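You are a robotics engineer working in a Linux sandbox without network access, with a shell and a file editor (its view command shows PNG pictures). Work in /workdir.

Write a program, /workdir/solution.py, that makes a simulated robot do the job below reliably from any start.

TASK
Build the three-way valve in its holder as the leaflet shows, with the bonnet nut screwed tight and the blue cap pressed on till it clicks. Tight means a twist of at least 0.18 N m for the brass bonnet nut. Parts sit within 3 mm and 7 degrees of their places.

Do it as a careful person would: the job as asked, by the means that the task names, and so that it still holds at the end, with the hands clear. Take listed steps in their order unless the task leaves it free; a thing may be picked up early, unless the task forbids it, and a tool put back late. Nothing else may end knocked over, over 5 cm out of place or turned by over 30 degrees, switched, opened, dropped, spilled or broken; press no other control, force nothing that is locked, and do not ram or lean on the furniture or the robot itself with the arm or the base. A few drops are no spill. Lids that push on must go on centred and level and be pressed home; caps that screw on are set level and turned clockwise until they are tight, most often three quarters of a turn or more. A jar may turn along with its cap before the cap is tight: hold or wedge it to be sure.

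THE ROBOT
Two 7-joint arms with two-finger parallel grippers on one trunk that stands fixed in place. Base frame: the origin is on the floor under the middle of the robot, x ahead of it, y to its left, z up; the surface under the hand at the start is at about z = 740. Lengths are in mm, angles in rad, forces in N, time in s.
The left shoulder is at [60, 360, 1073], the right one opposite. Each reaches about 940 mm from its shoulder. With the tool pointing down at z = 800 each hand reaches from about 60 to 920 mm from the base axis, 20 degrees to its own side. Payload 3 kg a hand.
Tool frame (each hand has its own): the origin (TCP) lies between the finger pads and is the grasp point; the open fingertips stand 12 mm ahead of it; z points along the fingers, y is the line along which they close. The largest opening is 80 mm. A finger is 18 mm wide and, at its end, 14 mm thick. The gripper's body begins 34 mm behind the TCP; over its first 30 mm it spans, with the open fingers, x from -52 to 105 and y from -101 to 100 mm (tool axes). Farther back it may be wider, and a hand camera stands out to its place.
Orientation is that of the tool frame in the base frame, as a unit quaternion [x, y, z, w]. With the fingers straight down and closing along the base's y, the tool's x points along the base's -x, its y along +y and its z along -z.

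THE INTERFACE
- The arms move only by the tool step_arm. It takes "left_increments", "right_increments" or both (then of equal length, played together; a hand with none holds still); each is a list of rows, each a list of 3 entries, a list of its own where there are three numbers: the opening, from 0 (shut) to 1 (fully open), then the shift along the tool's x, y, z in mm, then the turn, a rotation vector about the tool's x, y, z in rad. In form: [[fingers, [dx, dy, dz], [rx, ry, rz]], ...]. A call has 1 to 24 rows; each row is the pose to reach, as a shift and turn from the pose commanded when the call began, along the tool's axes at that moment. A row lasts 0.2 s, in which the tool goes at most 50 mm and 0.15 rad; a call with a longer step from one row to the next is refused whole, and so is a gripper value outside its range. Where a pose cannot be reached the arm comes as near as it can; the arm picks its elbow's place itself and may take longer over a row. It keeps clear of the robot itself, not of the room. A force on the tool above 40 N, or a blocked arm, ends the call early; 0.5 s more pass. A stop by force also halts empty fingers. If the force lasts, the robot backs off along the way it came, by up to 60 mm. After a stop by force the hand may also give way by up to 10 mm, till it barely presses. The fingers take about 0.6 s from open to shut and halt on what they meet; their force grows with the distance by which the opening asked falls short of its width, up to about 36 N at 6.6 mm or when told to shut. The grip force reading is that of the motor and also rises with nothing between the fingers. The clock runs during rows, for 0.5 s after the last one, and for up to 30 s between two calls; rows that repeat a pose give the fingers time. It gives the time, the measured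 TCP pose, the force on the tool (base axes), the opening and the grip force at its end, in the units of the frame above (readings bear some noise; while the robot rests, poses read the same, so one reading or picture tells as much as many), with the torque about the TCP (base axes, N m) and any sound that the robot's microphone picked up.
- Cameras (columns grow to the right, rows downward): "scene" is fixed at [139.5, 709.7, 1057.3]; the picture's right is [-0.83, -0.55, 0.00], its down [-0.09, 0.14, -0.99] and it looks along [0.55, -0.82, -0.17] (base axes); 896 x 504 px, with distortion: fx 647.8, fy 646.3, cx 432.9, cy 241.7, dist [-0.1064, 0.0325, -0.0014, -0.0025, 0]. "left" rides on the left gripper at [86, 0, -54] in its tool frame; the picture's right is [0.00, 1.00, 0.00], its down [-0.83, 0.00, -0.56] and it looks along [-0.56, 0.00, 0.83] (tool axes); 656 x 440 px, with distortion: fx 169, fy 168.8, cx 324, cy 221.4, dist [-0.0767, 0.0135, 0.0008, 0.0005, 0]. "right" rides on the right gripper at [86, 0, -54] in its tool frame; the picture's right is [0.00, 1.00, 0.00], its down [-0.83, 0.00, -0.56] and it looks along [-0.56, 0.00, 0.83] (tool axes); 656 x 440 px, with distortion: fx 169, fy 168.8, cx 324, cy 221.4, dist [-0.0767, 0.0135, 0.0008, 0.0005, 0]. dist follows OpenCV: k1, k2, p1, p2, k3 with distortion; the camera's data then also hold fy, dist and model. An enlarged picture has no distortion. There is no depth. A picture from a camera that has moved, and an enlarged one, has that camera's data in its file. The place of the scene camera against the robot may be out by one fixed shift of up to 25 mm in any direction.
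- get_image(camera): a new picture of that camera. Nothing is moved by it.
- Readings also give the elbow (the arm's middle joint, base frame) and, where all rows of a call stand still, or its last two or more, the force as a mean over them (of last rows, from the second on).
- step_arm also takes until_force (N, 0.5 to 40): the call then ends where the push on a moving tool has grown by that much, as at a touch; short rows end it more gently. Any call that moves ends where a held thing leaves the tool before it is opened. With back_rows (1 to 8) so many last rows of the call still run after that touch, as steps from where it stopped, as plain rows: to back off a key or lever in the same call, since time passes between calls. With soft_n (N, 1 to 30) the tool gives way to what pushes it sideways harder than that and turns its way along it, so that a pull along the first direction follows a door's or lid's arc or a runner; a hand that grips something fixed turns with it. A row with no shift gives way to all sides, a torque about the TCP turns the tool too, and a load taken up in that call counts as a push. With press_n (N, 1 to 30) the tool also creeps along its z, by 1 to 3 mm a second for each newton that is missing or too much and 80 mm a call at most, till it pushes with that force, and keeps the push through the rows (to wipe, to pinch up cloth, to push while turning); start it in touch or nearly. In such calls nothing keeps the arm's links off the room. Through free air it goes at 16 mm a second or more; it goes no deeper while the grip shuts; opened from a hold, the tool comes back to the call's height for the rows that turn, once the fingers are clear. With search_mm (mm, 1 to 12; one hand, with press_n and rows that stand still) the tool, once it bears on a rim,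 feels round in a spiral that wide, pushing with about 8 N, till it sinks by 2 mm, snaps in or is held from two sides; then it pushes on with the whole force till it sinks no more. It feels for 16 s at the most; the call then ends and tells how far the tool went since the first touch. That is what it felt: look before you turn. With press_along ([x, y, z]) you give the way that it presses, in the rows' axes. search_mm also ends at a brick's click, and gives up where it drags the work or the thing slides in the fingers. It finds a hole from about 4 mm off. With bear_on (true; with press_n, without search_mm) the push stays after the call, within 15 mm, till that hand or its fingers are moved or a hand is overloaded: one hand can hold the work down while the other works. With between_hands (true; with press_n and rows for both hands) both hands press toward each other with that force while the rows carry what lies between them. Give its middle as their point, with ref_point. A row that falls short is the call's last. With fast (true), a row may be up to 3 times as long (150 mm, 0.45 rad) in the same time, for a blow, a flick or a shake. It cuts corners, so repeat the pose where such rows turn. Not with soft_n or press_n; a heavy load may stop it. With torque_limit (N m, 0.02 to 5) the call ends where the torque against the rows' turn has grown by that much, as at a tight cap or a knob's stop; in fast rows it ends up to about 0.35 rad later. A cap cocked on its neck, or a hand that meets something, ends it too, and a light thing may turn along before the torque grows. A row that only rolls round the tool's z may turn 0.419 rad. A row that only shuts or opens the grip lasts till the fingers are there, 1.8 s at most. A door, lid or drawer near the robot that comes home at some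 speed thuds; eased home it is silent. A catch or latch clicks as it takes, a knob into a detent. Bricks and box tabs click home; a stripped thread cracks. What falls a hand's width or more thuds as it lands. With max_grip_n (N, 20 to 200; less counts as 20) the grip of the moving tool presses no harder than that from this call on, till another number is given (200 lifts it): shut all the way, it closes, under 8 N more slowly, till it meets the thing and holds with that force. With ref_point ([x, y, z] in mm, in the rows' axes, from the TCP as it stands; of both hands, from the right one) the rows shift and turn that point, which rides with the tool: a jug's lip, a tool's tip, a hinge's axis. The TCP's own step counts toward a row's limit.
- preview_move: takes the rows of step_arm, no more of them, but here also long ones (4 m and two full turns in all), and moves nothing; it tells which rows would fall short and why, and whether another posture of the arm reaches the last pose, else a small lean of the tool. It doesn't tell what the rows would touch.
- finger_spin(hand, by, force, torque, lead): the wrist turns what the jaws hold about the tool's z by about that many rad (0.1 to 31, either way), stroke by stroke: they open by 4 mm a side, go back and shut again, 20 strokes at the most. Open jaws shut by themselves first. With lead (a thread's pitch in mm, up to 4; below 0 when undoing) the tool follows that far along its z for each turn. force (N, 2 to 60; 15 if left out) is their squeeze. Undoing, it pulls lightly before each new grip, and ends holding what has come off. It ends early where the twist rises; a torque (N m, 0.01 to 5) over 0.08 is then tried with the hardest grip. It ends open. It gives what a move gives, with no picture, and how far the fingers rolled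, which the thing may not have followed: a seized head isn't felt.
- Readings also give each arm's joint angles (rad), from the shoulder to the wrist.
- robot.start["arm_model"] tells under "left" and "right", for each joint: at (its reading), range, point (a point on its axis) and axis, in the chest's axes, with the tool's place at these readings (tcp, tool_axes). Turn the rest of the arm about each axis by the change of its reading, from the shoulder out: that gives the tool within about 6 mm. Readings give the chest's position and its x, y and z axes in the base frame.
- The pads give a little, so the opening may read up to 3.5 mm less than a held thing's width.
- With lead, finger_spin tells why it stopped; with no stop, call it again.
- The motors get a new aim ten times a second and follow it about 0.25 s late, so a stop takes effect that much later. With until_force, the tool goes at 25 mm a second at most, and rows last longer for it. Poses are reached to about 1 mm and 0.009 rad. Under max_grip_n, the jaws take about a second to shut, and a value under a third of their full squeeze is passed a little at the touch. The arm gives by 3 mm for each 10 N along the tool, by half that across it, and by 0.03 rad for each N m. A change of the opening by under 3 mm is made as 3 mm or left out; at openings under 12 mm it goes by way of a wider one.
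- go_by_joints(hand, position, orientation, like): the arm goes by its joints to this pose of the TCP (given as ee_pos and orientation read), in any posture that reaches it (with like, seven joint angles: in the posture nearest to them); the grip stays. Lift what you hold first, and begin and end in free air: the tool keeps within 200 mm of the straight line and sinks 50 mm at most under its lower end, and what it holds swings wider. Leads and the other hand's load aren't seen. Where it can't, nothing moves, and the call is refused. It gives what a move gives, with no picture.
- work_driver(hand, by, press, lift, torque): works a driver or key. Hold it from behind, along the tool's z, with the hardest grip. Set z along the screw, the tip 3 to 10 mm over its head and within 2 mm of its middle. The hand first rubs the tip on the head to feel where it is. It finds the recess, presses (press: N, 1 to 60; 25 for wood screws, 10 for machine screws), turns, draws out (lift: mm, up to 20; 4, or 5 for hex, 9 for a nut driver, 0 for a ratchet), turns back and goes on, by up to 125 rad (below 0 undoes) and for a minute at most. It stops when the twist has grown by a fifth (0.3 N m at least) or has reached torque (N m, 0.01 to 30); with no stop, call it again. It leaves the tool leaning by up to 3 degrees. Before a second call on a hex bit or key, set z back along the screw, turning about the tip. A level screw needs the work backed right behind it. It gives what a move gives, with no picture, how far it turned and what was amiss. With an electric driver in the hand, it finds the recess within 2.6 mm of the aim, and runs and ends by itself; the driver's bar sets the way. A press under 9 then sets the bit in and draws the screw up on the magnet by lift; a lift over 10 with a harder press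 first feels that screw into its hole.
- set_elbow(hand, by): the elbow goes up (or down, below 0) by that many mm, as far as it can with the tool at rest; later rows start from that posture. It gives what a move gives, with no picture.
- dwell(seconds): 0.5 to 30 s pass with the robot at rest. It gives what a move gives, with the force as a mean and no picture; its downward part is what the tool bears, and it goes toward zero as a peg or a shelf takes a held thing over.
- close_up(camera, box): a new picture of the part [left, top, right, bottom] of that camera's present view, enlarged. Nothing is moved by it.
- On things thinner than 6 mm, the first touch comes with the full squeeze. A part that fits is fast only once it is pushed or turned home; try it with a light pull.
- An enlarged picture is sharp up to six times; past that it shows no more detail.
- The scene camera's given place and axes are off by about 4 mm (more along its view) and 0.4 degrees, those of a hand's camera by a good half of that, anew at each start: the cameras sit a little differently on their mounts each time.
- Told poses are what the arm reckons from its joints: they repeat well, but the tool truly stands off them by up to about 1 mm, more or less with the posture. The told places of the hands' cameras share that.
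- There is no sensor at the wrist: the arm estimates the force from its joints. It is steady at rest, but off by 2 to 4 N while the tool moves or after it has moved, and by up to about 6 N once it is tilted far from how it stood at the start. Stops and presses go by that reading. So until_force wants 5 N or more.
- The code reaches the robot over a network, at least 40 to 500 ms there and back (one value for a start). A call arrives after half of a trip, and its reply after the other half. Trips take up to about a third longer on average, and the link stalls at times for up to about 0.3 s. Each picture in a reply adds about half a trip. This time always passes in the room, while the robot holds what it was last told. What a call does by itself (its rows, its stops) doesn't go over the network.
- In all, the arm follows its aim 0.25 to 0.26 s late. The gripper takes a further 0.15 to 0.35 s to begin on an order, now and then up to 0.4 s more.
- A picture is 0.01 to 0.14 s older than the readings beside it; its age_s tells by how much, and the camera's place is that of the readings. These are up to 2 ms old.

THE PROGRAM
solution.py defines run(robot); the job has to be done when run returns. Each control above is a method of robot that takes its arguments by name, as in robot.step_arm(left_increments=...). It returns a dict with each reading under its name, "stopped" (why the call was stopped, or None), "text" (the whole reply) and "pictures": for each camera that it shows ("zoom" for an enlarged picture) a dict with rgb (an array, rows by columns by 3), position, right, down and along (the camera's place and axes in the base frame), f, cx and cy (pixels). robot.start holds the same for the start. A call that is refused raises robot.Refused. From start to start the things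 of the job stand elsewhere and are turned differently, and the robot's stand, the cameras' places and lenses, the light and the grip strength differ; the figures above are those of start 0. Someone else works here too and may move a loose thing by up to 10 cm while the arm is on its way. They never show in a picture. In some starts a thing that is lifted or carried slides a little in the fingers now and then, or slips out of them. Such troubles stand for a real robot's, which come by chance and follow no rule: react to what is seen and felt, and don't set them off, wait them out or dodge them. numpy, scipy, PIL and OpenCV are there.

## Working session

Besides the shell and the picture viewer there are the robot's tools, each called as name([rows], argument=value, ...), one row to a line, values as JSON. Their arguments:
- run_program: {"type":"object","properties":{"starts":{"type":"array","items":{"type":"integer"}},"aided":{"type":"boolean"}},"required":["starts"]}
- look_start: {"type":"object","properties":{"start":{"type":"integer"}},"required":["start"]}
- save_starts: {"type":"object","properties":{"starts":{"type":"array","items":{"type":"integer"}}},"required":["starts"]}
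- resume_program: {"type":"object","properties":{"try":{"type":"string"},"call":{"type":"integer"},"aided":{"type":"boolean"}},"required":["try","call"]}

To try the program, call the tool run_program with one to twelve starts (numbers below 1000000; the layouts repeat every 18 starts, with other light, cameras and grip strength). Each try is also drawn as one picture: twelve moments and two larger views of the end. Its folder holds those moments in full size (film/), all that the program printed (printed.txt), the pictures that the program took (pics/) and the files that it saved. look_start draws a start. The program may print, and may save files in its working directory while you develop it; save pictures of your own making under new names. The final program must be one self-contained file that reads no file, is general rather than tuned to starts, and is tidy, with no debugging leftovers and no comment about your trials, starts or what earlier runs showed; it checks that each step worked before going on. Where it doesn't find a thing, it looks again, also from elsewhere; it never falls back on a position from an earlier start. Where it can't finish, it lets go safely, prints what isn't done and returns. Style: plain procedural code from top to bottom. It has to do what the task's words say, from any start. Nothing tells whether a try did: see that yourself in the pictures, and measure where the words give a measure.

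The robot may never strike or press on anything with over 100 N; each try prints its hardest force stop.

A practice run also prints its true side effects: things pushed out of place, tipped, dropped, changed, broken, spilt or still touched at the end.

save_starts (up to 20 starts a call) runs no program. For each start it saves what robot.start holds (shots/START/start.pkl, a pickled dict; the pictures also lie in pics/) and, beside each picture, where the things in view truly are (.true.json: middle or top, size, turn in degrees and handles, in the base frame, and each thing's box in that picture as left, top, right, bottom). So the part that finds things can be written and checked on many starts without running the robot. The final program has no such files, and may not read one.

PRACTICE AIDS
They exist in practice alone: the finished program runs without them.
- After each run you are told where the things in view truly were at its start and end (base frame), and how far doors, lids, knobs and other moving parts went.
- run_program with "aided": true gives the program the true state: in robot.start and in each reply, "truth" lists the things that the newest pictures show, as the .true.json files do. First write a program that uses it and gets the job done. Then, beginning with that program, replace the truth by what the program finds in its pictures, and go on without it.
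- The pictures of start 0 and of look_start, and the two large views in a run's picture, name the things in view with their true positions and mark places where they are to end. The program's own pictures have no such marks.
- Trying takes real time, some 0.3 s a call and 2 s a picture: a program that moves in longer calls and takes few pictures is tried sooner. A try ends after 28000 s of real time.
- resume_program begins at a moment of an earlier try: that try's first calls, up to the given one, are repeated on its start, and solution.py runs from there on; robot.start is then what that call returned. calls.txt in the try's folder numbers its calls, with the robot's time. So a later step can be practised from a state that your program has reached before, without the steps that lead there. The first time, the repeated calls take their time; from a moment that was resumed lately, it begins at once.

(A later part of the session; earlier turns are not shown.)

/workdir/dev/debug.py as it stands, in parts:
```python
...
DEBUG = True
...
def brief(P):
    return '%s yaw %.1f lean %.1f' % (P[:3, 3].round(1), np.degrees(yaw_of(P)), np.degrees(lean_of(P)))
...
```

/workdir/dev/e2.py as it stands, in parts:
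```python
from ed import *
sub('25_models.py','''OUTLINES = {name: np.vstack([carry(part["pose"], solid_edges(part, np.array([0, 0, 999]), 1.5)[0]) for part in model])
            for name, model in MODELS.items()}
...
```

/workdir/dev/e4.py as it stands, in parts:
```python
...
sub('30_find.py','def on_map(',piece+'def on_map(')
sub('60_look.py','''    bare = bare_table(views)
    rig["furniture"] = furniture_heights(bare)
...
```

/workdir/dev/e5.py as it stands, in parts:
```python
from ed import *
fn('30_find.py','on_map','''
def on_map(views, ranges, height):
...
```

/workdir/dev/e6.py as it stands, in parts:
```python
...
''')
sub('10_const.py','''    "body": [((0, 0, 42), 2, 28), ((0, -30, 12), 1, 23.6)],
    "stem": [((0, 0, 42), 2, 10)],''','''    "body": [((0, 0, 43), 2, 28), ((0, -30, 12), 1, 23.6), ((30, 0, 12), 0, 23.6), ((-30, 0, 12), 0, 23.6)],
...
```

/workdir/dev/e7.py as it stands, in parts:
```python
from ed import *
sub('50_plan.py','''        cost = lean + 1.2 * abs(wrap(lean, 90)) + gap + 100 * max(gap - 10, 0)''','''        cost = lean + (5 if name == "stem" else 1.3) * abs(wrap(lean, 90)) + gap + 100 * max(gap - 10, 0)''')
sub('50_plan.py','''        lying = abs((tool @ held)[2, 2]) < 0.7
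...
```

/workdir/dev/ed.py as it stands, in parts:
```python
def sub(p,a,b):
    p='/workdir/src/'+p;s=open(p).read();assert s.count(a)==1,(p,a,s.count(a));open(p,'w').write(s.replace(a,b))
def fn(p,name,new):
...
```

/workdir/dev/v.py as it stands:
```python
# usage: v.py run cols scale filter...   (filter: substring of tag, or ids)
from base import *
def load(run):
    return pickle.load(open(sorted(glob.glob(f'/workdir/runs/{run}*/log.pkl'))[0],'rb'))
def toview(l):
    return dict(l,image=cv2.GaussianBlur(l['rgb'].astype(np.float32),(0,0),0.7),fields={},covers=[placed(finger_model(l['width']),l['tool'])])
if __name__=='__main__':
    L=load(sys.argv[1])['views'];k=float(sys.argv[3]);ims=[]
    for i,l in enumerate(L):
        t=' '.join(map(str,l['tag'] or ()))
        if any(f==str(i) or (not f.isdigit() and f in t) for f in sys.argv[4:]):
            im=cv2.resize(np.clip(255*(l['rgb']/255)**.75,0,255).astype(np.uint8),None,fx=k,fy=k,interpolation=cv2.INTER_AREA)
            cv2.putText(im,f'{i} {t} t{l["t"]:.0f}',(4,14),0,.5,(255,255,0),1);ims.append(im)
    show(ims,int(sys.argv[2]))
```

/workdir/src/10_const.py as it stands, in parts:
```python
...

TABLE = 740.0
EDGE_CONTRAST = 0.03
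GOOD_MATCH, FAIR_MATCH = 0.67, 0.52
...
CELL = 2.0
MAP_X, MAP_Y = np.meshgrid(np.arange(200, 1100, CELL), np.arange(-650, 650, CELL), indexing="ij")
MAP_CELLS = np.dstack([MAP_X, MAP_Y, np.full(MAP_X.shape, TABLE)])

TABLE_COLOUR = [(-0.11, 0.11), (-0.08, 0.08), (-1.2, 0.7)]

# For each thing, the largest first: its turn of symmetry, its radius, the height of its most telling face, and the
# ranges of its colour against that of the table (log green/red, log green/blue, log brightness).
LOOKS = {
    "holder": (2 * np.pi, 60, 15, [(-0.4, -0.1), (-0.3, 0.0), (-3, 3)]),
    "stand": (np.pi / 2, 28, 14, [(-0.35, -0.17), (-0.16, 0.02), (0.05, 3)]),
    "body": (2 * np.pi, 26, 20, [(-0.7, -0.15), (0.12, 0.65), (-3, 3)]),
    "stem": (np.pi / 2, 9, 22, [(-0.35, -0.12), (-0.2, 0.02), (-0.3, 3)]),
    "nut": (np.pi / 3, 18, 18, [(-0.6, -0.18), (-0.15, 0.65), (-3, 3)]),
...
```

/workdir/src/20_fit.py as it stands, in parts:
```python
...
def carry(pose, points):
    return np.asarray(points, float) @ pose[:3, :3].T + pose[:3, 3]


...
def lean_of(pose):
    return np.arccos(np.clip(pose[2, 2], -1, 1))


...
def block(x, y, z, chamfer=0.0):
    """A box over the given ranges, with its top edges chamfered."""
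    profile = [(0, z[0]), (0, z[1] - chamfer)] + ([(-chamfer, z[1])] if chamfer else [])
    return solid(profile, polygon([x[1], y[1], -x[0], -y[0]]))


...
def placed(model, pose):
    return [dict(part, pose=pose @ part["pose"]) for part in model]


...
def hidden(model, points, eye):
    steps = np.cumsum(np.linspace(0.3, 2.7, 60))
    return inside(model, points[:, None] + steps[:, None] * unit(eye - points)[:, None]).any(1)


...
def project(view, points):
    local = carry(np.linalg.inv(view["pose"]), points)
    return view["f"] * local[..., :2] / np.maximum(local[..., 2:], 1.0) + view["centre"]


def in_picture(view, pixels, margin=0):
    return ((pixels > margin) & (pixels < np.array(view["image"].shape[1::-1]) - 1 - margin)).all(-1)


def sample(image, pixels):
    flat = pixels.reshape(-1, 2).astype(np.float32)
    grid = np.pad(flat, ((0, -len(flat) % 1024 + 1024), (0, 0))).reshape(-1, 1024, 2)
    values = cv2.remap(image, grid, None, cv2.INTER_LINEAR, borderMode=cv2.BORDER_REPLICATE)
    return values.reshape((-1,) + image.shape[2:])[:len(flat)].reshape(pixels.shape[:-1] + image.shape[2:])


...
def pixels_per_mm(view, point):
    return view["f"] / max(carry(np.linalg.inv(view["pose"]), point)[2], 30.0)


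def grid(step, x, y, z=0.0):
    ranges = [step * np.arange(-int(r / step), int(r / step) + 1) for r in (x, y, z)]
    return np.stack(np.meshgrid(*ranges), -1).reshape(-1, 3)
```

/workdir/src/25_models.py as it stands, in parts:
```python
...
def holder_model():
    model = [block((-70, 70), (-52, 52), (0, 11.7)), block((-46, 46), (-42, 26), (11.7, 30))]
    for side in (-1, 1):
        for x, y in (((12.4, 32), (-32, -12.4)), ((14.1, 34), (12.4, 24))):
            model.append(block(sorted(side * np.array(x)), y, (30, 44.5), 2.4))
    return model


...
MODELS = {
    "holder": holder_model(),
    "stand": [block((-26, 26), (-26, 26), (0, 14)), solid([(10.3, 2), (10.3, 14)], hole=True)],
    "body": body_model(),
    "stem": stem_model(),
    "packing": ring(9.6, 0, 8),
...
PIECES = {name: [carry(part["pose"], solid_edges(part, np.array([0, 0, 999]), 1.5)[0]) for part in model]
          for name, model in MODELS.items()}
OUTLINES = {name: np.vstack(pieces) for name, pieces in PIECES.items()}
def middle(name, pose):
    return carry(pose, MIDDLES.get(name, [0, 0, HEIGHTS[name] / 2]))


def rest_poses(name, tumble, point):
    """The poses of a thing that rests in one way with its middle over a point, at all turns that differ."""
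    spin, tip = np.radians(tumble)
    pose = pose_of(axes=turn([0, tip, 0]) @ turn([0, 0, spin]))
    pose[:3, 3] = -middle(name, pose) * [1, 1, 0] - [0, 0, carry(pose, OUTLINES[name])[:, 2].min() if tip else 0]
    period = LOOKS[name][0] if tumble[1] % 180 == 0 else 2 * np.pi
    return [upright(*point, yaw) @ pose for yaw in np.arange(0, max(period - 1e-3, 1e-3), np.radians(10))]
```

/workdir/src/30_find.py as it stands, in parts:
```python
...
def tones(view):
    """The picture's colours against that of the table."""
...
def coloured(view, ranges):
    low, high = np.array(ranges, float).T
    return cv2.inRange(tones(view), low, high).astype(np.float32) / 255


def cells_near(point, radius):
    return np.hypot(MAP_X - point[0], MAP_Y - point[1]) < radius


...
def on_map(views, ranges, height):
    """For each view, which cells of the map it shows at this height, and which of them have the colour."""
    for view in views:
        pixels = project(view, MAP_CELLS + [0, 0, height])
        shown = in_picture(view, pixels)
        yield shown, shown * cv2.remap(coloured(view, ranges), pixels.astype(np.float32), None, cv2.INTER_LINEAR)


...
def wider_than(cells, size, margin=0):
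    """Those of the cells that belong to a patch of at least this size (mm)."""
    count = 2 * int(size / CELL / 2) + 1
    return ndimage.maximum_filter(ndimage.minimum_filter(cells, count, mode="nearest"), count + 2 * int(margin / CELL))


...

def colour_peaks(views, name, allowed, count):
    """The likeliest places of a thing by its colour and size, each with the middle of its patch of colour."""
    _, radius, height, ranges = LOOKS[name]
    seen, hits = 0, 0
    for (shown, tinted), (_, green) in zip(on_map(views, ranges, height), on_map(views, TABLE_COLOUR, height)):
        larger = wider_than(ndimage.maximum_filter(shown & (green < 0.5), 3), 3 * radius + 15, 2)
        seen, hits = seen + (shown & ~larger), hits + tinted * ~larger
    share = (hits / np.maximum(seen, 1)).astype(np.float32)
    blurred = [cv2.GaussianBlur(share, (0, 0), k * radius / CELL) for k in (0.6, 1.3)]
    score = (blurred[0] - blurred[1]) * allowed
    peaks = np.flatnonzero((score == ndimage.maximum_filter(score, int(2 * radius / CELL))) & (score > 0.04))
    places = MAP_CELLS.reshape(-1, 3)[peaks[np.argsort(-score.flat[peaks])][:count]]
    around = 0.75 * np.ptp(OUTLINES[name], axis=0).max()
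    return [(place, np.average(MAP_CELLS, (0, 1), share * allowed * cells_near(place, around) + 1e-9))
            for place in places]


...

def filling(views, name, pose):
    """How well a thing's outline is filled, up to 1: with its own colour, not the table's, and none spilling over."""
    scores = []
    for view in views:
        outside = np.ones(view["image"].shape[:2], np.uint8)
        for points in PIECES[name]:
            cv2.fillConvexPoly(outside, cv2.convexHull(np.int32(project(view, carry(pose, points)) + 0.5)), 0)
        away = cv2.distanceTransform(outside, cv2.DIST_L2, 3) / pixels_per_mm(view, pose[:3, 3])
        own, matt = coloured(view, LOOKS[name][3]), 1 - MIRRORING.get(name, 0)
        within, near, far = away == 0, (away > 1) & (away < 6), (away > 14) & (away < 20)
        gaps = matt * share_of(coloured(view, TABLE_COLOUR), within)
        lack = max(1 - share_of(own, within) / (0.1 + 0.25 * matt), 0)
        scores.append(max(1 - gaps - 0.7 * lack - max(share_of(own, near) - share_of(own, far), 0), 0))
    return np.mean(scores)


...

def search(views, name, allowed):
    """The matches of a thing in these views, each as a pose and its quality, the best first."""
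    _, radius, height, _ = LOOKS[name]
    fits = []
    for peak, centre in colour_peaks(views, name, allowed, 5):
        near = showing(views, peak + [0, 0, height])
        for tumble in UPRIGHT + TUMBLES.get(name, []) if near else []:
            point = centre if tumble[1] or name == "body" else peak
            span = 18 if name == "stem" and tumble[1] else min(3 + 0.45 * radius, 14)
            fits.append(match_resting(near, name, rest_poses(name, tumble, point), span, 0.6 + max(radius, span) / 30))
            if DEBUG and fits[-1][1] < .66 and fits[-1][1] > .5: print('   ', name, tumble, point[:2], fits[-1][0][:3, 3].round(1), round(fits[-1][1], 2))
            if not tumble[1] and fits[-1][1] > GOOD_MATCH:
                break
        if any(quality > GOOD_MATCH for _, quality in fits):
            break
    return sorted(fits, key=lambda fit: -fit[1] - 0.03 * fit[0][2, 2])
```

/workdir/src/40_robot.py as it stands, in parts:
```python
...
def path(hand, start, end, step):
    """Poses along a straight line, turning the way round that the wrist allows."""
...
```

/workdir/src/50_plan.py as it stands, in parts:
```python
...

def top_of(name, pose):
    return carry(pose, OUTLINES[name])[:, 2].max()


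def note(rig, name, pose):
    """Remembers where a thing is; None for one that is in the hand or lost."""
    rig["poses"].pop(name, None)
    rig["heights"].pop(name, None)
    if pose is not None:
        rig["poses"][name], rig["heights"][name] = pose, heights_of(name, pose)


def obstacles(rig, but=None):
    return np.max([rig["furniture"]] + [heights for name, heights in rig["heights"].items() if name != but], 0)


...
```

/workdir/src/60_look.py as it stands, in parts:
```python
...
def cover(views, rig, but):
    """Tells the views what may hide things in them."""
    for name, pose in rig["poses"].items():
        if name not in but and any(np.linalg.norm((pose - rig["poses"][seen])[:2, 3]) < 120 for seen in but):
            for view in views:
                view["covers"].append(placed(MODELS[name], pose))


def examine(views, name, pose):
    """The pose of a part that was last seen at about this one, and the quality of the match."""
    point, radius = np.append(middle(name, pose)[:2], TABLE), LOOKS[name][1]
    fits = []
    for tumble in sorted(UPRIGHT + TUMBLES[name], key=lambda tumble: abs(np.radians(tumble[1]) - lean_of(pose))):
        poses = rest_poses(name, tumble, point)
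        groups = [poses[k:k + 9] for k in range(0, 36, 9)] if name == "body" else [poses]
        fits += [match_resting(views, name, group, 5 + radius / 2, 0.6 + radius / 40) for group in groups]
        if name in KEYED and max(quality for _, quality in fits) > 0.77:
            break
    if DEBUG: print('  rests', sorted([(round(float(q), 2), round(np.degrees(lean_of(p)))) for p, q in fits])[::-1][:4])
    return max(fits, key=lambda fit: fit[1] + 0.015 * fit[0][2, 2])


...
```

```bash
cd /workdir && cat dev/p1.py dev/w1.py dev/base.py dev/ed.py dev/sum.sh; ls runs | tail -20; grep -h NOTE runs/032_*/printed.txt
```

```text
from v import *
import base
def rig_at(run,first,built=()):
    D=load(run);L=D['views'];V=[toview(l) for l in L[first:first+16]]
    bare=bare_table(V);F=furniture_heights(bare)
    rig={'poses':{},'heights':{},'built':list(built),'furniture':F,'table':open_table(bare,F),'mistaken':{}}
    for n,p in L[first]['poses'].items(): note(rig,n,p)
    return rig,V
if __name__=='__main__':
    rig,V=rig_at('027_start3',69,['body'])
    p,q=search(V,'stem',rig['table']&(obstacles(rig)==0));print(p,q)
    note(rig,'stem',p)
    print(plan(rig,'stem'))
    grown=margins(obstacles(rig,'stem'))
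    for g,size in grasp_poses('stem',p):
        print(g[:3,3].round(),round(np.degrees(tool_yaw(g))),round(np.degrees(np.arccos(-g[2,2]))),[(reachable(h,g),reachable(h,drawn_back(g)),clearance(grown,with_wrist(h,g,hand_points(size+11)))) for h in HANDS],fouls('stem',p,g,size+11),fouls('stem',p,g,size+22))
from p1 import *
ims=[]
for a in sys.argv[1:]:
    s,i=a.split(':');L=load(s)['views'];i=int(i)
    for l in L[i:i+4]:
        v=toview(l);ims.append(overlay(v,[l['truth']['centre']],0.7,1.2))
show(ims,4)
import sys;sys.path.insert(0,'/workdir/dev')
from data import *
DEBUG=False
for f in sorted(glob.glob('/workdir/src/[1-8]*.py')): exec(compile(open(f).read(),f,'exec'))
np.set_printoptions(precision=3,suppress=True,linewidth=170)
_a=np.radians(34.25)
MOUNT=pose_of([85.3,0,-55],np.array([[0,1,0],[-np.cos(_a),0,-np.sin(_a)],[-np.sin(_a),0,np.cos(_a)]]).T)
def told(z):
    C=np.stack([z['right'],z['down'],z['along']],1)
    return pose_of(z['position'],Rotation.from_matrix(C).as_matrix())
def mkview(z,pose,covers=()):
    return dict(pose=pose,f=z['f'],centre=np.array([z['cx'],z['cy']]),image=cv2.GaussianBlur(z['rgb'].astype(np.float32),(0,0),0.7),covers=list(covers),rgb=z["rgb"],fields={})
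def overlay(view,pts,k=1,gain=1.0,im=None,col=(255,0,255)):
    if im is None:
        im=np.clip(255*(view['image']/255)**(1/gain),0,255).astype(np.uint8)
        im=cv2.resize(im,None,fx=k,fy=k,interpolation=cv2.INTER_CUBIC)
    for u,v in project(view,pts):
        if abs(u)<5000 and abs(v)<5000: cv2.circle(im,(int(round(((u+.5)*k-.5)*16)),int(round(((v+.5)*k-.5)*16))),10,col,-1,cv2.LINE_AA,4)
    return im
def show(ims,cols=3,out='/tmp/a.png'):
    h=max(i.shape[0] for i in ims);w=max(i.shape[1] for i in ims)
    M=np.zeros((h*((len(ims)+cols-1)//cols),w*cols,3),np.uint8)
    for k,i in enumerate(ims): M[k//cols*h:k//cols*h+i.shape[0],k%cols*w:k%cols*w+i.shape[1]]=i
    cv2.imwrite(out,M[...,::-1])
def views_of(S,C,f):
    return [dict(mkview(z,told(z)@C[h]),hand=h,tag=t,r=r) for h,z,r,t in S if f(h,t)]
def ray(v,uv):
    d=v['pose'][:3,:3]@np.r_[(np.array(uv)-v['centre'])/v['f'],1];return v['pose'][:3,3],unit(d)
def onz(v,uv,z):
    o,d=ray(v,uv);return o+d*(z-o[2])/d[2]
def true_pose(n,t):
    c=t['centre'];P=upright(c[0],c[1],740,np.radians(t['yaw']))
    return P@upright(0,12,0) if n=='body' else P
def sub(p,a,b):
    p='/workdir/src/'+p;s=open(p).read();assert s.count(a)==1,(p,a,s.count(a));open(p,'w').write(s.replace(a,b))
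def fn(p,name,new):
    import re
    p='/workdir/src/'+p;s=open(p).read()
    m=re.search(r'^def %s\(.*?(?=^\S|\Z)'%name,s,re.S|re.M)
    a=m.start();rest=s[s.index('\n',a):]
    m2=re.search(r'\n\n\n(?=\S)|\Z',rest);b=s.index('\n',a)+m2.start()
    tail=s[b:] if s[b:].strip() else '\n'
    open(p,'w').write(s[:a]+new.strip('\n')+tail if new.strip() else s[:a]+tail.lstrip('\n'))
#!/bin/bash
# usage: sum.sh prefix -> the noteworthy lines of each run
for d in /workdir/runs/$1*; do echo "== $(basename $d)"; grep -E "Mishap|SLIP|WIDTH|Not done|built\.|Error|Traceback|searched|J5|survey|FETCH|NOTE" $d/printed.txt | cut -c1-${2:-150}; done
030_start30
030_start31
030_start32
030_start33
030_start34
030_start35
031_start36
031_start37
031_start38
031_start39
031_start40
031_start41
032_start0
032_start10
032_start12
032_start13
032_start17
032_start2
032_start5
032_start7
NOTE built 0
NOTE body from [35. 12. 42.] lands [ 201. -114.   24.] tilt 0 foot 0.0 views 29 33
NOTE body from [-14.  10.  42.] lands [ -0. -13.  54.] tilt 0 foot 30.0 views 36 40
NOTE built 5
NOTE dust from [ 34. -34.  58.] lands [ 183. -243.    5.] tilt 0 foot 0.0 views 69 73
NOTE dust from [ -6. -33.  58.] lands [-166. -120.    5.] tilt 0 foot 0.0 views 76 80
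NOTE dust from [37. 25. 58.] lands [135. 111.   5.] tilt 0 foot 0.0 views 83 87
NOTE handle from [30. 62. 50.] lands [26. 67. 12.] tilt 90 foot 0.0 views 90 94
NOTE cap from [-37.  62.  37.] lands [-24.  94.   7.] tilt 180 foot 0.0 views 97 101
NOTE built 2
NOTE packing from [  9. -65.  81.] lands [  8. -64.   5.] tilt 0 foot 0.0 views 46 50
NOTE gland from [-15.  -4.  73.] lands [-133. -295. -733.] tilt 0 foot -740.0 views 53 57
NOTE nut from [-26.  20.  79.] lands [-73. 222.  12.] tilt 180 foot 0.0 views 62 66
NOTE dust from [ 17. -42.  57.] lands [ 582. -226.   13.] tilt 90 foot -4.0 views 69 73
NOTE handle from [ 47. -16.  49.] lands [191. -83.  12.] tilt 90 foot -7.0 views 76 80
NOTE cap unseen
NOTE built 2
NOTE packing from [29. 35. 82.] lands [29. 65. 11.] tilt 90 foot -3.0 views 45 49
NOTE gland from [-50.  -5.  74.] lands [-2936.  3020.  -726.] tilt 90 foot -742.0 views 52 56
NOTE built 0
NOTE body from [-11. -50.  43.] lands [-26. -96.  19.] tilt 122 foot -34.0 views 25 29
NOTE built 2
NOTE packing from [51. 40. 81.] lands [53. 40. 17.] tilt 0 foot 12.0 views 45 49
NOTE gland from [-26.  53.  74.] lands [-23. 247.   7.] tilt 0 foot 0.0 views 52 56
NOTE nut from [23. 54. 80.] lands [25. 96. 20.] tilt 180 foot 8.0 views 66 70
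NOTE handle from [32. 35. 50.] lands [37. 68.  9.] tilt 0 foot 0.0 views 75 79
NOTE cap from [44. 59. 37.] lands [46. 58. 19.] tilt 0 foot 12.0 views 82 86
NOTE built 5
NOTE dust from [-13. -18.  57.] lands [ -37. -113.    4.] tilt 180 foot 0.0 views 73 77
NOTE handle from [-18.  21.  49.] lands [-44. 223.  11.] tilt 90 foot 0.0 views 80 84
NOTE cap from [-30.  54.  36.] lands [-26. 132.   6.] tilt 180 foot 0.0 views 87 91
NOTE built 5
NOTE dust from [67. -8. 57.] lands [69. -9. 17.] tilt 0 foot 12.0 views 70 74
NOTE handle from [-27. -49.  49.] lands [  89. -216.   12.] tilt 90 foot 0.0 views 77 81
NOTE cap from [-61. -26.  37.] lands [-60. -26.  19.] tilt 0 foot 12.0 views 84 88
```

```bash
cd /workdir && for d in runs/02[0-9]_* runs/03[01]_*; do echo "$(basename $d): $(grep -E 'SLIP|slipped' $d/printed.txt | grep -E 'SLIP' | cut -c1-70 | tr '\n' ';')"; done; cat dev/v.py
```

```text
020_start0:   SLIP stem after 1.6 s moved [ 1.  0. 28.];
020_start9: 
021_start0: 
022_start0: 
023_start19: 
023_start20:   SLIP stem after 2.5 s moved [ -2. -12.  28.];  SLIP dust after 5.9 s moved [-80.  76. 147.];
023_start21: 
023_start22: 
023_start23: 
023_start24: 
024_start25: 
024_start27: 
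024_start29: 
025_start11: 
025_start13: 
025_start2: 
025_start6: 
026_start11: 
026_start13: 
026_start2:   SLIP body after 1.5 s moved [ 0.  0. 28.];
026_start6:   SLIP gland after 1.7 s moved [ 1. -7. 28.];  SLIP packing after 3.3 s moved [-143. -108.   47.];
027_start1: 
027_start3: 
027_start4: 
028_start1: 
028_start3: 
029_start3: 
030_start30: 
030_start31:   SLIP handle after 2.1 s moved [-1.  1. 28.];  SLIP handle after 6.8 s moved [166.  32. 147.];
030_start32: 
030_start33: 
030_start34: 
030_start35: 
031_start36: 
031_start37: 
031_start38: 
031_start39: 
031_start40: 
031_start41:   SLIP dust after 1.6 s moved [ 1.  1. 28.];  SLIP dust after 4.5 s moved [-23.  81. 157.];
# usage: v.py run cols scale filter...   (filter: substring of tag, or ids)
from base import *
def load(run):
    return pickle.load(open(sorted(glob.glob(f'/workdir/runs/{run}*/log.pkl'))[0],'rb'))
def toview(l):
    return dict(l,image=cv2.GaussianBlur(l['rgb'].astype(np.float32),(0,0),0.7),fields={},covers=[placed(finger_model(l['width']),l['tool'])])
if __name__=='__main__':
    L=load(sys.argv[1])['views'];k=float(sys.argv[3]);ims=[]
    for i,l in enumerate(L):
        t=' '.join(map(str,l['tag'] or ()))
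        if any(f==str(i) or (not f.isdigit() and f in t) for f in sys.argv[4:]):
            im=cv2.resize(np.clip(255*(l['rgb']/255)**.75,0,255).astype(np.uint8),None,fx=k,fy=k,interpolation=cv2.INTER_AREA)
            cv2.putText(im,f'{i} {t} t{l["t"]:.0f}',(4,14),0,.5,(255,255,0),1);ims.append(im)
    show(ims,int(sys.argv[2]))
```

```bash
cd /workdir/dev && cat > w2.py <<'EOF'
from p1 import *
for run in ['032_start0','032_start10','032_start12','032_start13','032_start17','032_start2','032_start5','032_start7']:
    try: L=load(run)['views']
    except Exception as e: print(run,e); continue
    idx=[i for i,l in enumerate(L) if 'built' in l]
    if not idx: print(run,'none'); continue
    out=[]
    for l in [L[i] for i in idx[:4]]:
        v=toview(l);H=l['poses']['holder']
        p=grid(3,68,50)+[0,0,11.7];p=p[(abs(p[:,0])>50)|(p[:,1]>30)]
        P=carry(H,p);m=~hidden(placed(MODELS['holder'],H),P+[0,0,.5],v['pose'][:3,3])
        t=sample(tones(v),project(v,P[m]))
        out.append(np.percentile(t[:,2],[5,50,95]).round(2).tolist())
    print(run,np.median(t,0).round(2),out)
    for i in idx[::4]:
        t=L[i]['truth']
        if t and L[i]['tag'][0] in('packing','gland'):
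            c=np.array(t['centre']);r=[]
            for l in L[i:i+4]:
                v=toview(l);a=np.linspace(0,6.28,20);P=c+np.c_[7.8*np.cos(a),7.8*np.sin(a),0*a+3]
                px=project(v,P)
                if in_picture(v,px).all(): r.append(np.median(sample(tones(v),px),0).round(2).tolist())
            print('   ',L[i]['tag'][0],r)
EOF
OMP_NUM_THREADS=1 python3 w2.py; python3 w1.py 032_start2:45 032_start2:82 032_start12:46 032_start2:66
```

```text
032_start0 [-0.2  -0.15  0.06] [[-0.5, 0.05, 0.22], [-0.43, -0.02, 0.22], [-0.36, -0.03, 0.19], [-0.28, 0.06, 0.16]]
032_start10 [-0.2  -0.15  0.01] [[-0.4, -0.04, 0.19], [-0.44, -0.03, 0.66], [-0.33, 0.08, 0.23], [-0.4, 0.01, 0.22]]
032_start12 [-0.2  -0.15  0.03] [[-0.36, 0.0, 0.2], [-0.42, -0.01, 0.26], [-0.27, 0.04, 0.2], [-0.37, 0.03, 0.22]]
    packing [[-0.27000001072883606, -0.09000000357627869, 0.44999998807907104], [-0.27000001072883606, -0.07999999821186066, 0.4300000071525574], [-0.27000001072883606, -0.09000000357627869, 0.28999999165534973], [-0.27000001072883606, -0.07000000029802322, 0.3499999940395355]]
    gland [[-0.0, -0.0, -0.1599999964237213], [-0.23999999463558197, -0.1899999976158142, -0.4399999976158142], [-0.009999999776482582, -0.009999999776482582, -0.12999999523162842]]
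032_start13 [-0.2  -0.15  0.05] [[-0.38, 0.06, 0.26], [-0.34, -0.03, 0.25], [-0.27, 0.02, 0.24], [-0.25, 0.05, 0.18]]
    packing [[-0.25999999046325684, -0.05999999865889549, -0.05999999865889549], [-0.25, -0.05999999865889549, 0.07000000029802322], [-0.05999999865889549, -0.029999999329447746, -0.09000000357627869], [-0.05000000074505806, -0.03999999910593033, -0.15000000596046448]]
    gland []
032_start17 [-0.2  -0.14  0.07] [[-0.44, 0.02, 0.21], [-0.36, -0.04, 0.22], [-0.42, -0.05, 0.21], [-0.43, 0.07, 0.19]]
032_start2 [-0.2  -0.15  0.02] [[-0.45, 0.04, 0.3], [-0.42, -0.07, 0.58], [-0.3, -0.02, 0.5], [-0.24, 0.02, 0.43]]
    packing [[-0.17000000178813934, -0.07999999821186066, -0.019999999552965164], [-0.25999999046325684, -0.09000000357627869, 0.5699999928474426], [-0.27000001072883606, -0.11999999731779099, 0.7400000095367432], [-0.2800000011920929, -0.12999999523162842, 0.7200000286102295]]
    gland [[-0.23000000417232513, -0.15000000596046448, -0.6299999952316284]]
032_start5 [-0.2  -0.15  0.06] [[-0.34, 0.06, 0.49], [-0.44, -0.03, 0.68], [-0.29, 0.01, 0.18], [-0.17, 0.06, 0.18]]
032_start7 [-0.2  -0.16  0.02] [[-0.56, 0.01, 0.22], [-0.36, -0.02, 0.68], [-0.3, 0.03, 0.23], [-0.38, 0.02, 0.19]]
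```

View /tmp/a.png

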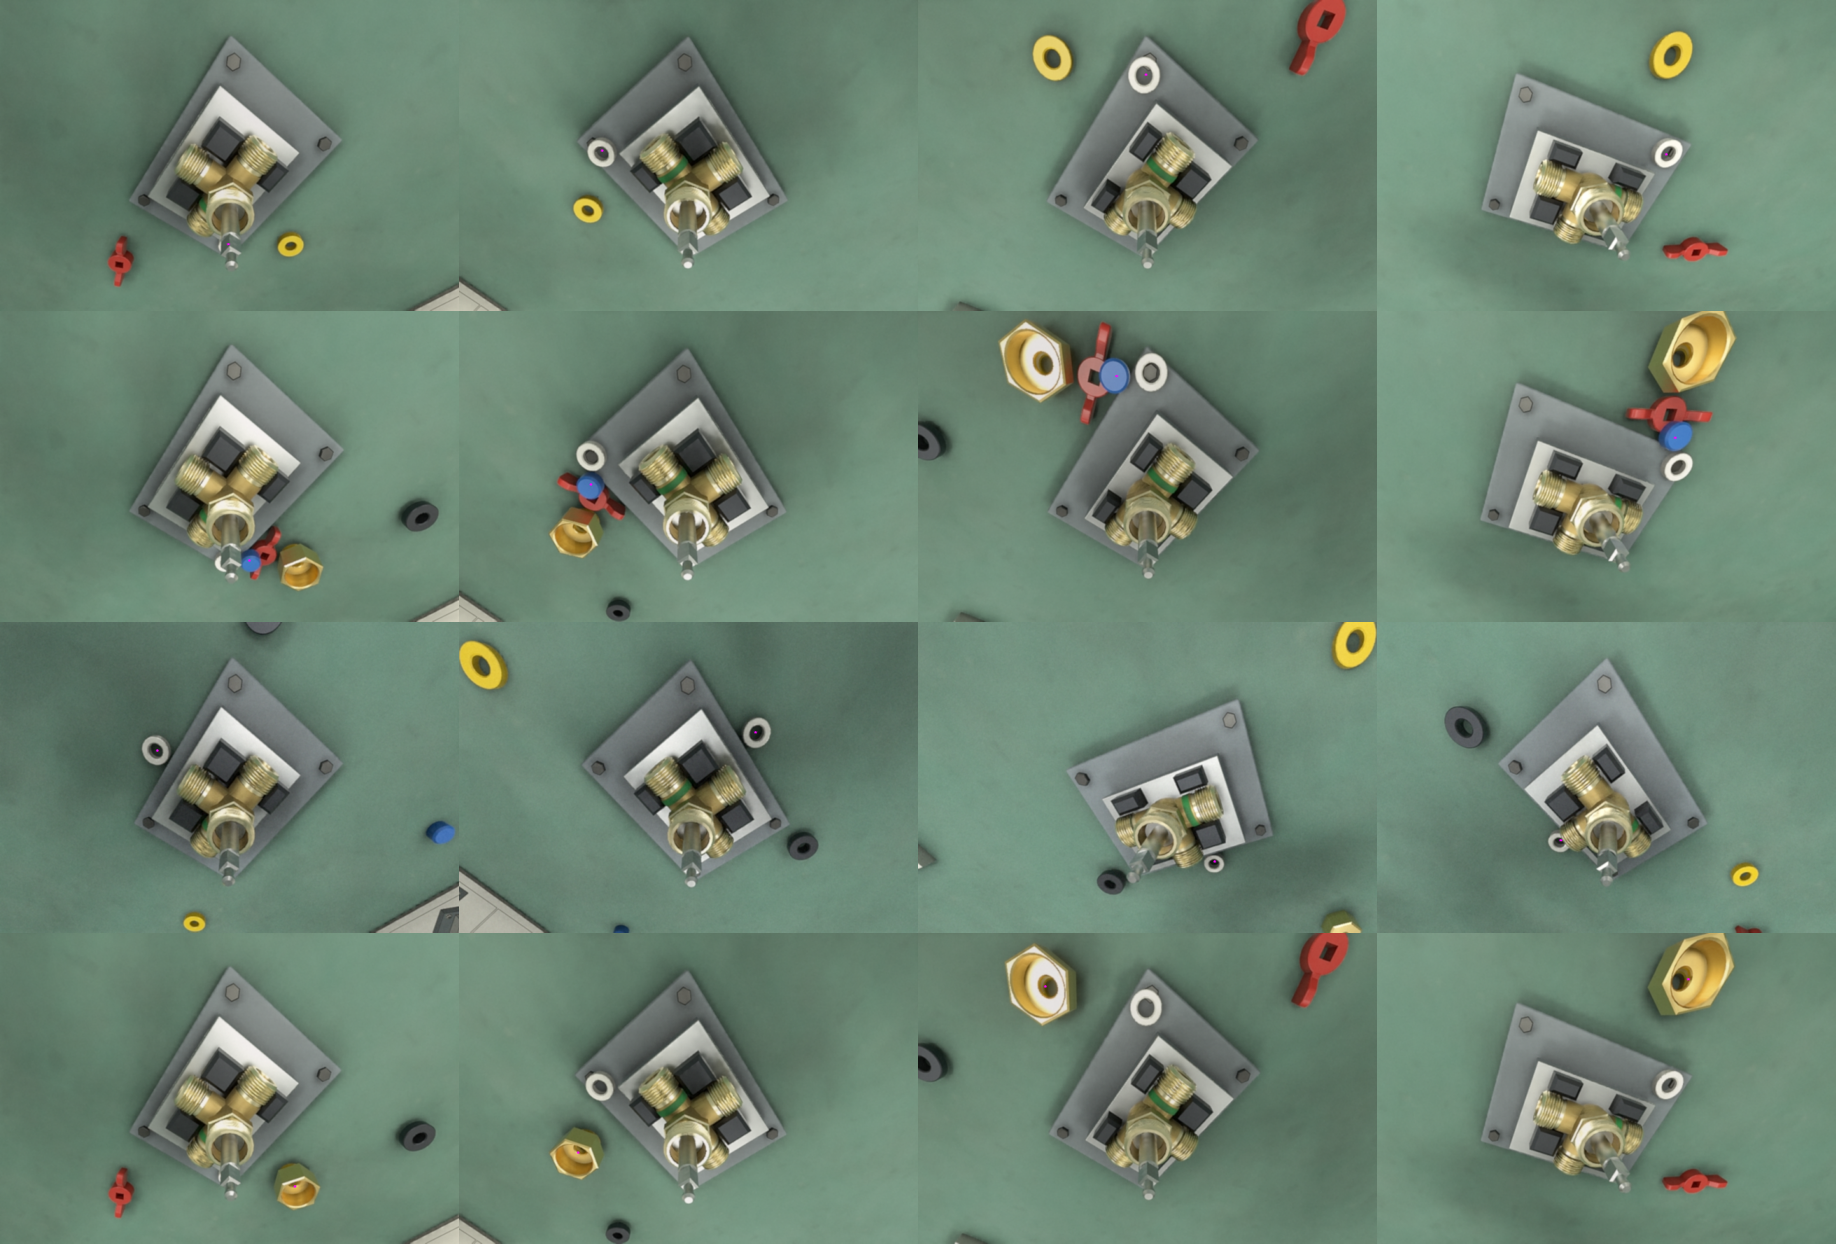

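```bash
cd /workdir && cp -r src /tmp/src_before_plate && python3 - <<'EOF'
import sys; sys.path.insert(0,'dev')
from ed import *
sub('10_const.py','TABLE = 740.0\n','TABLE, PLATE = 740.0, 11.7\n')
sub('10_const.py','TABLE_COLOUR = [(-0.11, 0.11), (-0.08, 0.08), (-1.2, 0.7)]\n','TABLE_COLOUR = [(-0.11, 0.11), (-0.08, 0.08), (-1.2, 0.7)]\nPLATE_COLOUR = [(-0.3, 0.11), (-0.24, 0.08), (-0.35, 0.27)]\n')
sub('25_models.py','block((-70, 70), (-52, 52), (0, 11.7)), block((-46, 46), (-42, 26), (11.7, 30))','block((-70, 70), (-52, 52), (0, PLATE)), block((-46, 46), (-42, 26), (PLATE, 30))')
sub('25_models.py','''def rest_poses(''','''def top_of(name, pose):
    return carry(pose, OUTLINES[name])[:, 2].max()


def ground_of(name, pose):
    return max(carry(pose, OUTLINES[name])[:, 2].min(), TABLE)


def rest_poses(''')
fn('50_plan.py','top_of','')
fn('30_find.py','colour_peaks','''
def colour_peaks(views, name, allowed, level):
    """The likeliest places of a thing by its colour and size, each with the middle of its patch of colour."""
    _, radius, height, ranges = LOOKS[name]
    seen, hits, cells = 0, 0, MAP_CELLS + [0, 0, level]
    for (shown, tinted), (_, green) in zip(*(on_map(views, colour, level + height) for colour in (ranges, TABLE_COLOUR))):
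        larger = wider_than(ndimage.maximum_filter(shown & (green < 0.5), 3), 3 * radius + 15, 2)
        seen, hits = seen + (shown & ~larger), hits + tinted * ~larger
    share = (hits / np.maximum(seen, 1)).astype(np.float32)
    blurred = [cv2.GaussianBlur(share, (0, 0), k * radius / CELL) for k in (0.6, 1.3)]
    score = (blurred[0] - blurred[1]) * allowed
    peaks = np.flatnonzero((score == ndimage.maximum_filter(score, int(2 * radius / CELL))) & (score > 0.04))
    places = cells.reshape(-1, 3)[peaks[np.argsort(-score.flat[peaks])][:5]]
    around = 0.75 * np.ptp(OUTLINES[name], axis=0).max()
    return [(place, np.average(cells, (0, 1), share * allowed * cells_near(place, around) + 1e-9)) for place in places]
''')
fn('30_find.py','showing','''
def showing(views, point):
    """The three sharpest of the views that show a point."""
    views = [view for view in views if in_picture(view, project(view, point), 12)
             and not any(hidden(cover, point[None], view["pose"][:3, 3])[0] for cover in view["covers"])]
    return sorted(views, key=lambda view: -pixels_per_mm(view, point))[:3]
''')
sub('30_find.py','''def filling(''','''def silhouette(view, pieces):
    """The pixels that these convex sets of points cover."""
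    covered = np.zeros(view["image"].shape[:2], np.uint8)
    for points in pieces:
        cv2.fillConvexPoly(covered, cv2.convexHull(np.int32(project(view, points) + 0.5)), 1)
    return covered


def filling(''')
sub('30_find.py','''        outside = np.ones(view["image"].shape[:2], np.uint8)
        for points in PIECES[name]:
            cv2.fillConvexPoly(outside, cv2.convexHull(np.int32(project(view, carry(pose, points)) + 0.5)), 0)
''','''        outside = 1 - silhouette(view, [carry(pose, points) for points in PIECES[name]])
''')
sub('30_find.py','def search(views, name, allowed):','def search(views, name, allowed, level=0.0):')
sub('30_find.py','colour_peaks(views, name, allowed, 5)','colour_peaks(views, name, allowed, level)')
sub('60_look.py','''def examine(''','''def screen_valve(views, rig):
    """Has the views pass over the holder and what is in it: its plate counts as table and the rest as unseen."""
    names = ["holder"] + rig["built"]
    pieces = [carry(rig["poses"][name], points) for name in names for points in PIECES[name]]
    for view in views:
        base, rest = (cv2.dilate(silhouette(view, some), np.ones((5, 5))) for some in (pieces[:1], pieces[1:]))
        tones(view)[base * coloured(view, PLATE_COLOUR) > 0] = 0
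        tones(view)[rest > 0] = np.nan
        view["covers"] += [placed(MODELS[name], rig["poses"][name]) for name in names]


def search_round(rig, views, name):
    """Notes where a part lies on the holder's plate or close beside it, if it does."""
    screen_valve(views, rig)
    heights = obstacles(rig) + 99 * (rig["mistaken"].get(name, 0) > 1)
    near = cells_near(rig["poses"]["holder"][:3, 3], 125)
    fits = [fit for level in (0, PLATE) for fit in search(views, name, near & (abs(heights - level) < 4), level)]
    pose, quality = max(fits, key=lambda fit: fit[1] + 0.03 * fit[0][2, 2], default=(None, 0))
    if DEBUG: print('round', name, pose is not None and brief(np.linalg.inv(rig['poses']['holder']) @ pose), round(quality, 2))
    note(rig, name, pose if quality > FAIR_MATCH else None)
    return fits


def examine(''')
sub('60_look.py','''    point, radius = np.append(middle(name, pose)[:2], TABLE), LOOKS[name][1]
    fits = []''','''    ground = TABLE + PLATE * (ground_of(name, pose) > TABLE + PLATE / 2)
    point, radius, fits = np.append(middle(name, pose)[:2], ground), LOOKS[name][1], []''')
EOF
cat > dev/w3.py <<'EOF'
from p1 import *
import time
for run in sys.argv[1:] or ['032_start0','032_start10','032_start12','032_start13','032_start17','032_start2','032_start5','032_start7']:
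    L=load(run)['views']
    idx=[i for i,l in enumerate(L) if 'built' in l and l['tag'][2]==i]
    for i in idx:
        l=L[i];name=l['tag'][0];t=l['truth'];H=l['poses']['holder']
        rig={'poses':{},'heights':{},'built':l['built'],'furniture':np.zeros(MAP_X.shape),'mistaken':{}}
        for n,p in l['poses'].items():
            if n!=name: note(rig,n,p)
        V=[toview(m) for m in L[i:i+4] if m.get('tag')==l['tag']]
        t0=time.time();fits=search_round(rig,V,name)
        c=None if t is None else carry(np.linalg.inv(H),t['centre']).round()
        p=rig['poses'].get(name)
        print(run,i,name,'true',c,t and t['tilt'],'->',None if p is None else (carry(np.linalg.inv(H),middle(name,p)).round(1),round(np.degrees(lean_of(p)))),sorted([round(float(q),2) for _,q in fits])[::-1][:4],'%.0fs'%(time.time()-t0),flush=True)
EOF
cd dev; OMP_NUM_THREADS=1 OPENBLAS_NUM_THREADS=1 python3 w3.py
```

```text
032_start0 29 body true [ 201. -114.   24.] 0 -> None [0.34, 0.33, 0.29, 0.25] 48s
032_start0 36 body true [ -0. -13.  54.] 0 -> None [0.34, 0.34, 0.29, 0.25] 45s
032_start10 69 dust true [ 183. -243.    5.] 0 -> None [] 1s
032_start10 76 dust true [-166. -120.    5.] 0 -> None [] 1s
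032_start10 83 dust true [135. 111.   5.] 0 -> None [] 1s
032_start10 90 handle true [26. 67. 12.] 90 -> (array([25.2, 66.4, 12. ]), 89) [0.79, 0.73, 0.71, 0.57] 27s
032_start10 97 cap true [-24.  94.   7.] 180 -> (array([-25. ,  94.9,   7. ]), 0) [0.72] 1s
032_start12 46 packing true [  8. -64.   5.] 0 -> (array([  8. , -64.8,   4.7]), 0) [0.75] 1s
032_start12 53 gland true [-133. -295. -733.] 0 -> None [0.22, 0.2, 0.2, 0.18] 6s
032_start12 62 nut true [-73. 222.  12.] 180 -> None [0.26, 0.21, 0.19, 0.17] 9s
032_start12 69 dust true [ 582. -226.   13.] 90 -> None [] 1s
032_start12 76 handle true [191. -83.  12.] 90 -> None [] 1s
032_start12 83 cap true None None -> None [] 1s
032_start13 45 packing true [29. 65. 11.] 90 -> (array([29.7, 64.1, 10.8]), 91) [0.83, 0.55] 2s
032_start13 52 gland true [-2936.  3020.  -726.] 90 -> None [0.2, 0.18, 0.18, 0.16] 5s
032_start17 25 body true [-26. -96.  19.] 122 -> (array([-30.9, -95.6,  24.9]), 121) [0.79, 0.66, 0.55, 0.48] 47s
032_start2 45 packing true [53. 40. 17.] 0 -> (array([51.6, 40.6, 17. ]), 0) [0.69, 0.41, 0.21] 3s
032_start2 52 gland true [-23. 247.   7.] 0 -> None [0.21, 0.17, 0.17, 0.17] 9s
032_start2 66 nut true [25. 96. 20.] 180 -> (array([23.9, 95.6, 23.2]), 0) [0.71, 0.59, 0.56, 0.53] 11s
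032_start2 75 handle true [37. 68.  9.] 0 -> (array([36.1, 68.8,  9.2]), 0) [0.89, 0.41, 0.37, 0.37] 17s
032_start2 82 cap true [46. 58. 19.] 0 -> (array([44.9, 58.8, 19. ]), 0) [0.94, 0.6, 0.57, 0.51] 3s
032_start5 73 dust true [ -37. -113.    4.] 180 -> (array([ -38.5, -113. ,    4.2]), 0) [0.84] 1s
032_start5 80 handle true [-44. 223.  11.] 90 -> None [] 1s
032_start5 87 cap true [-26. 132.   6.] 180 -> (array([-25.2, 127.7,   9.2]), 90) [0.58, 0.46, 0.42] 3s
032_start7 70 dust true [69. -9. 17.] 0 -> (array([ 69. , -10. ,  16.1]), 0) [0.78, 0.55, 0.49] 4s
032_start7 77 handle true [  89. -216.   12.] 90 -> None [] 1s
032_start7 84 cap true [-60. -26.  19.] 0 -> (array([-60.2, -26. ,  18.2]), 0) [0.95, 0.41, 0.39, 0.24] 3s
```

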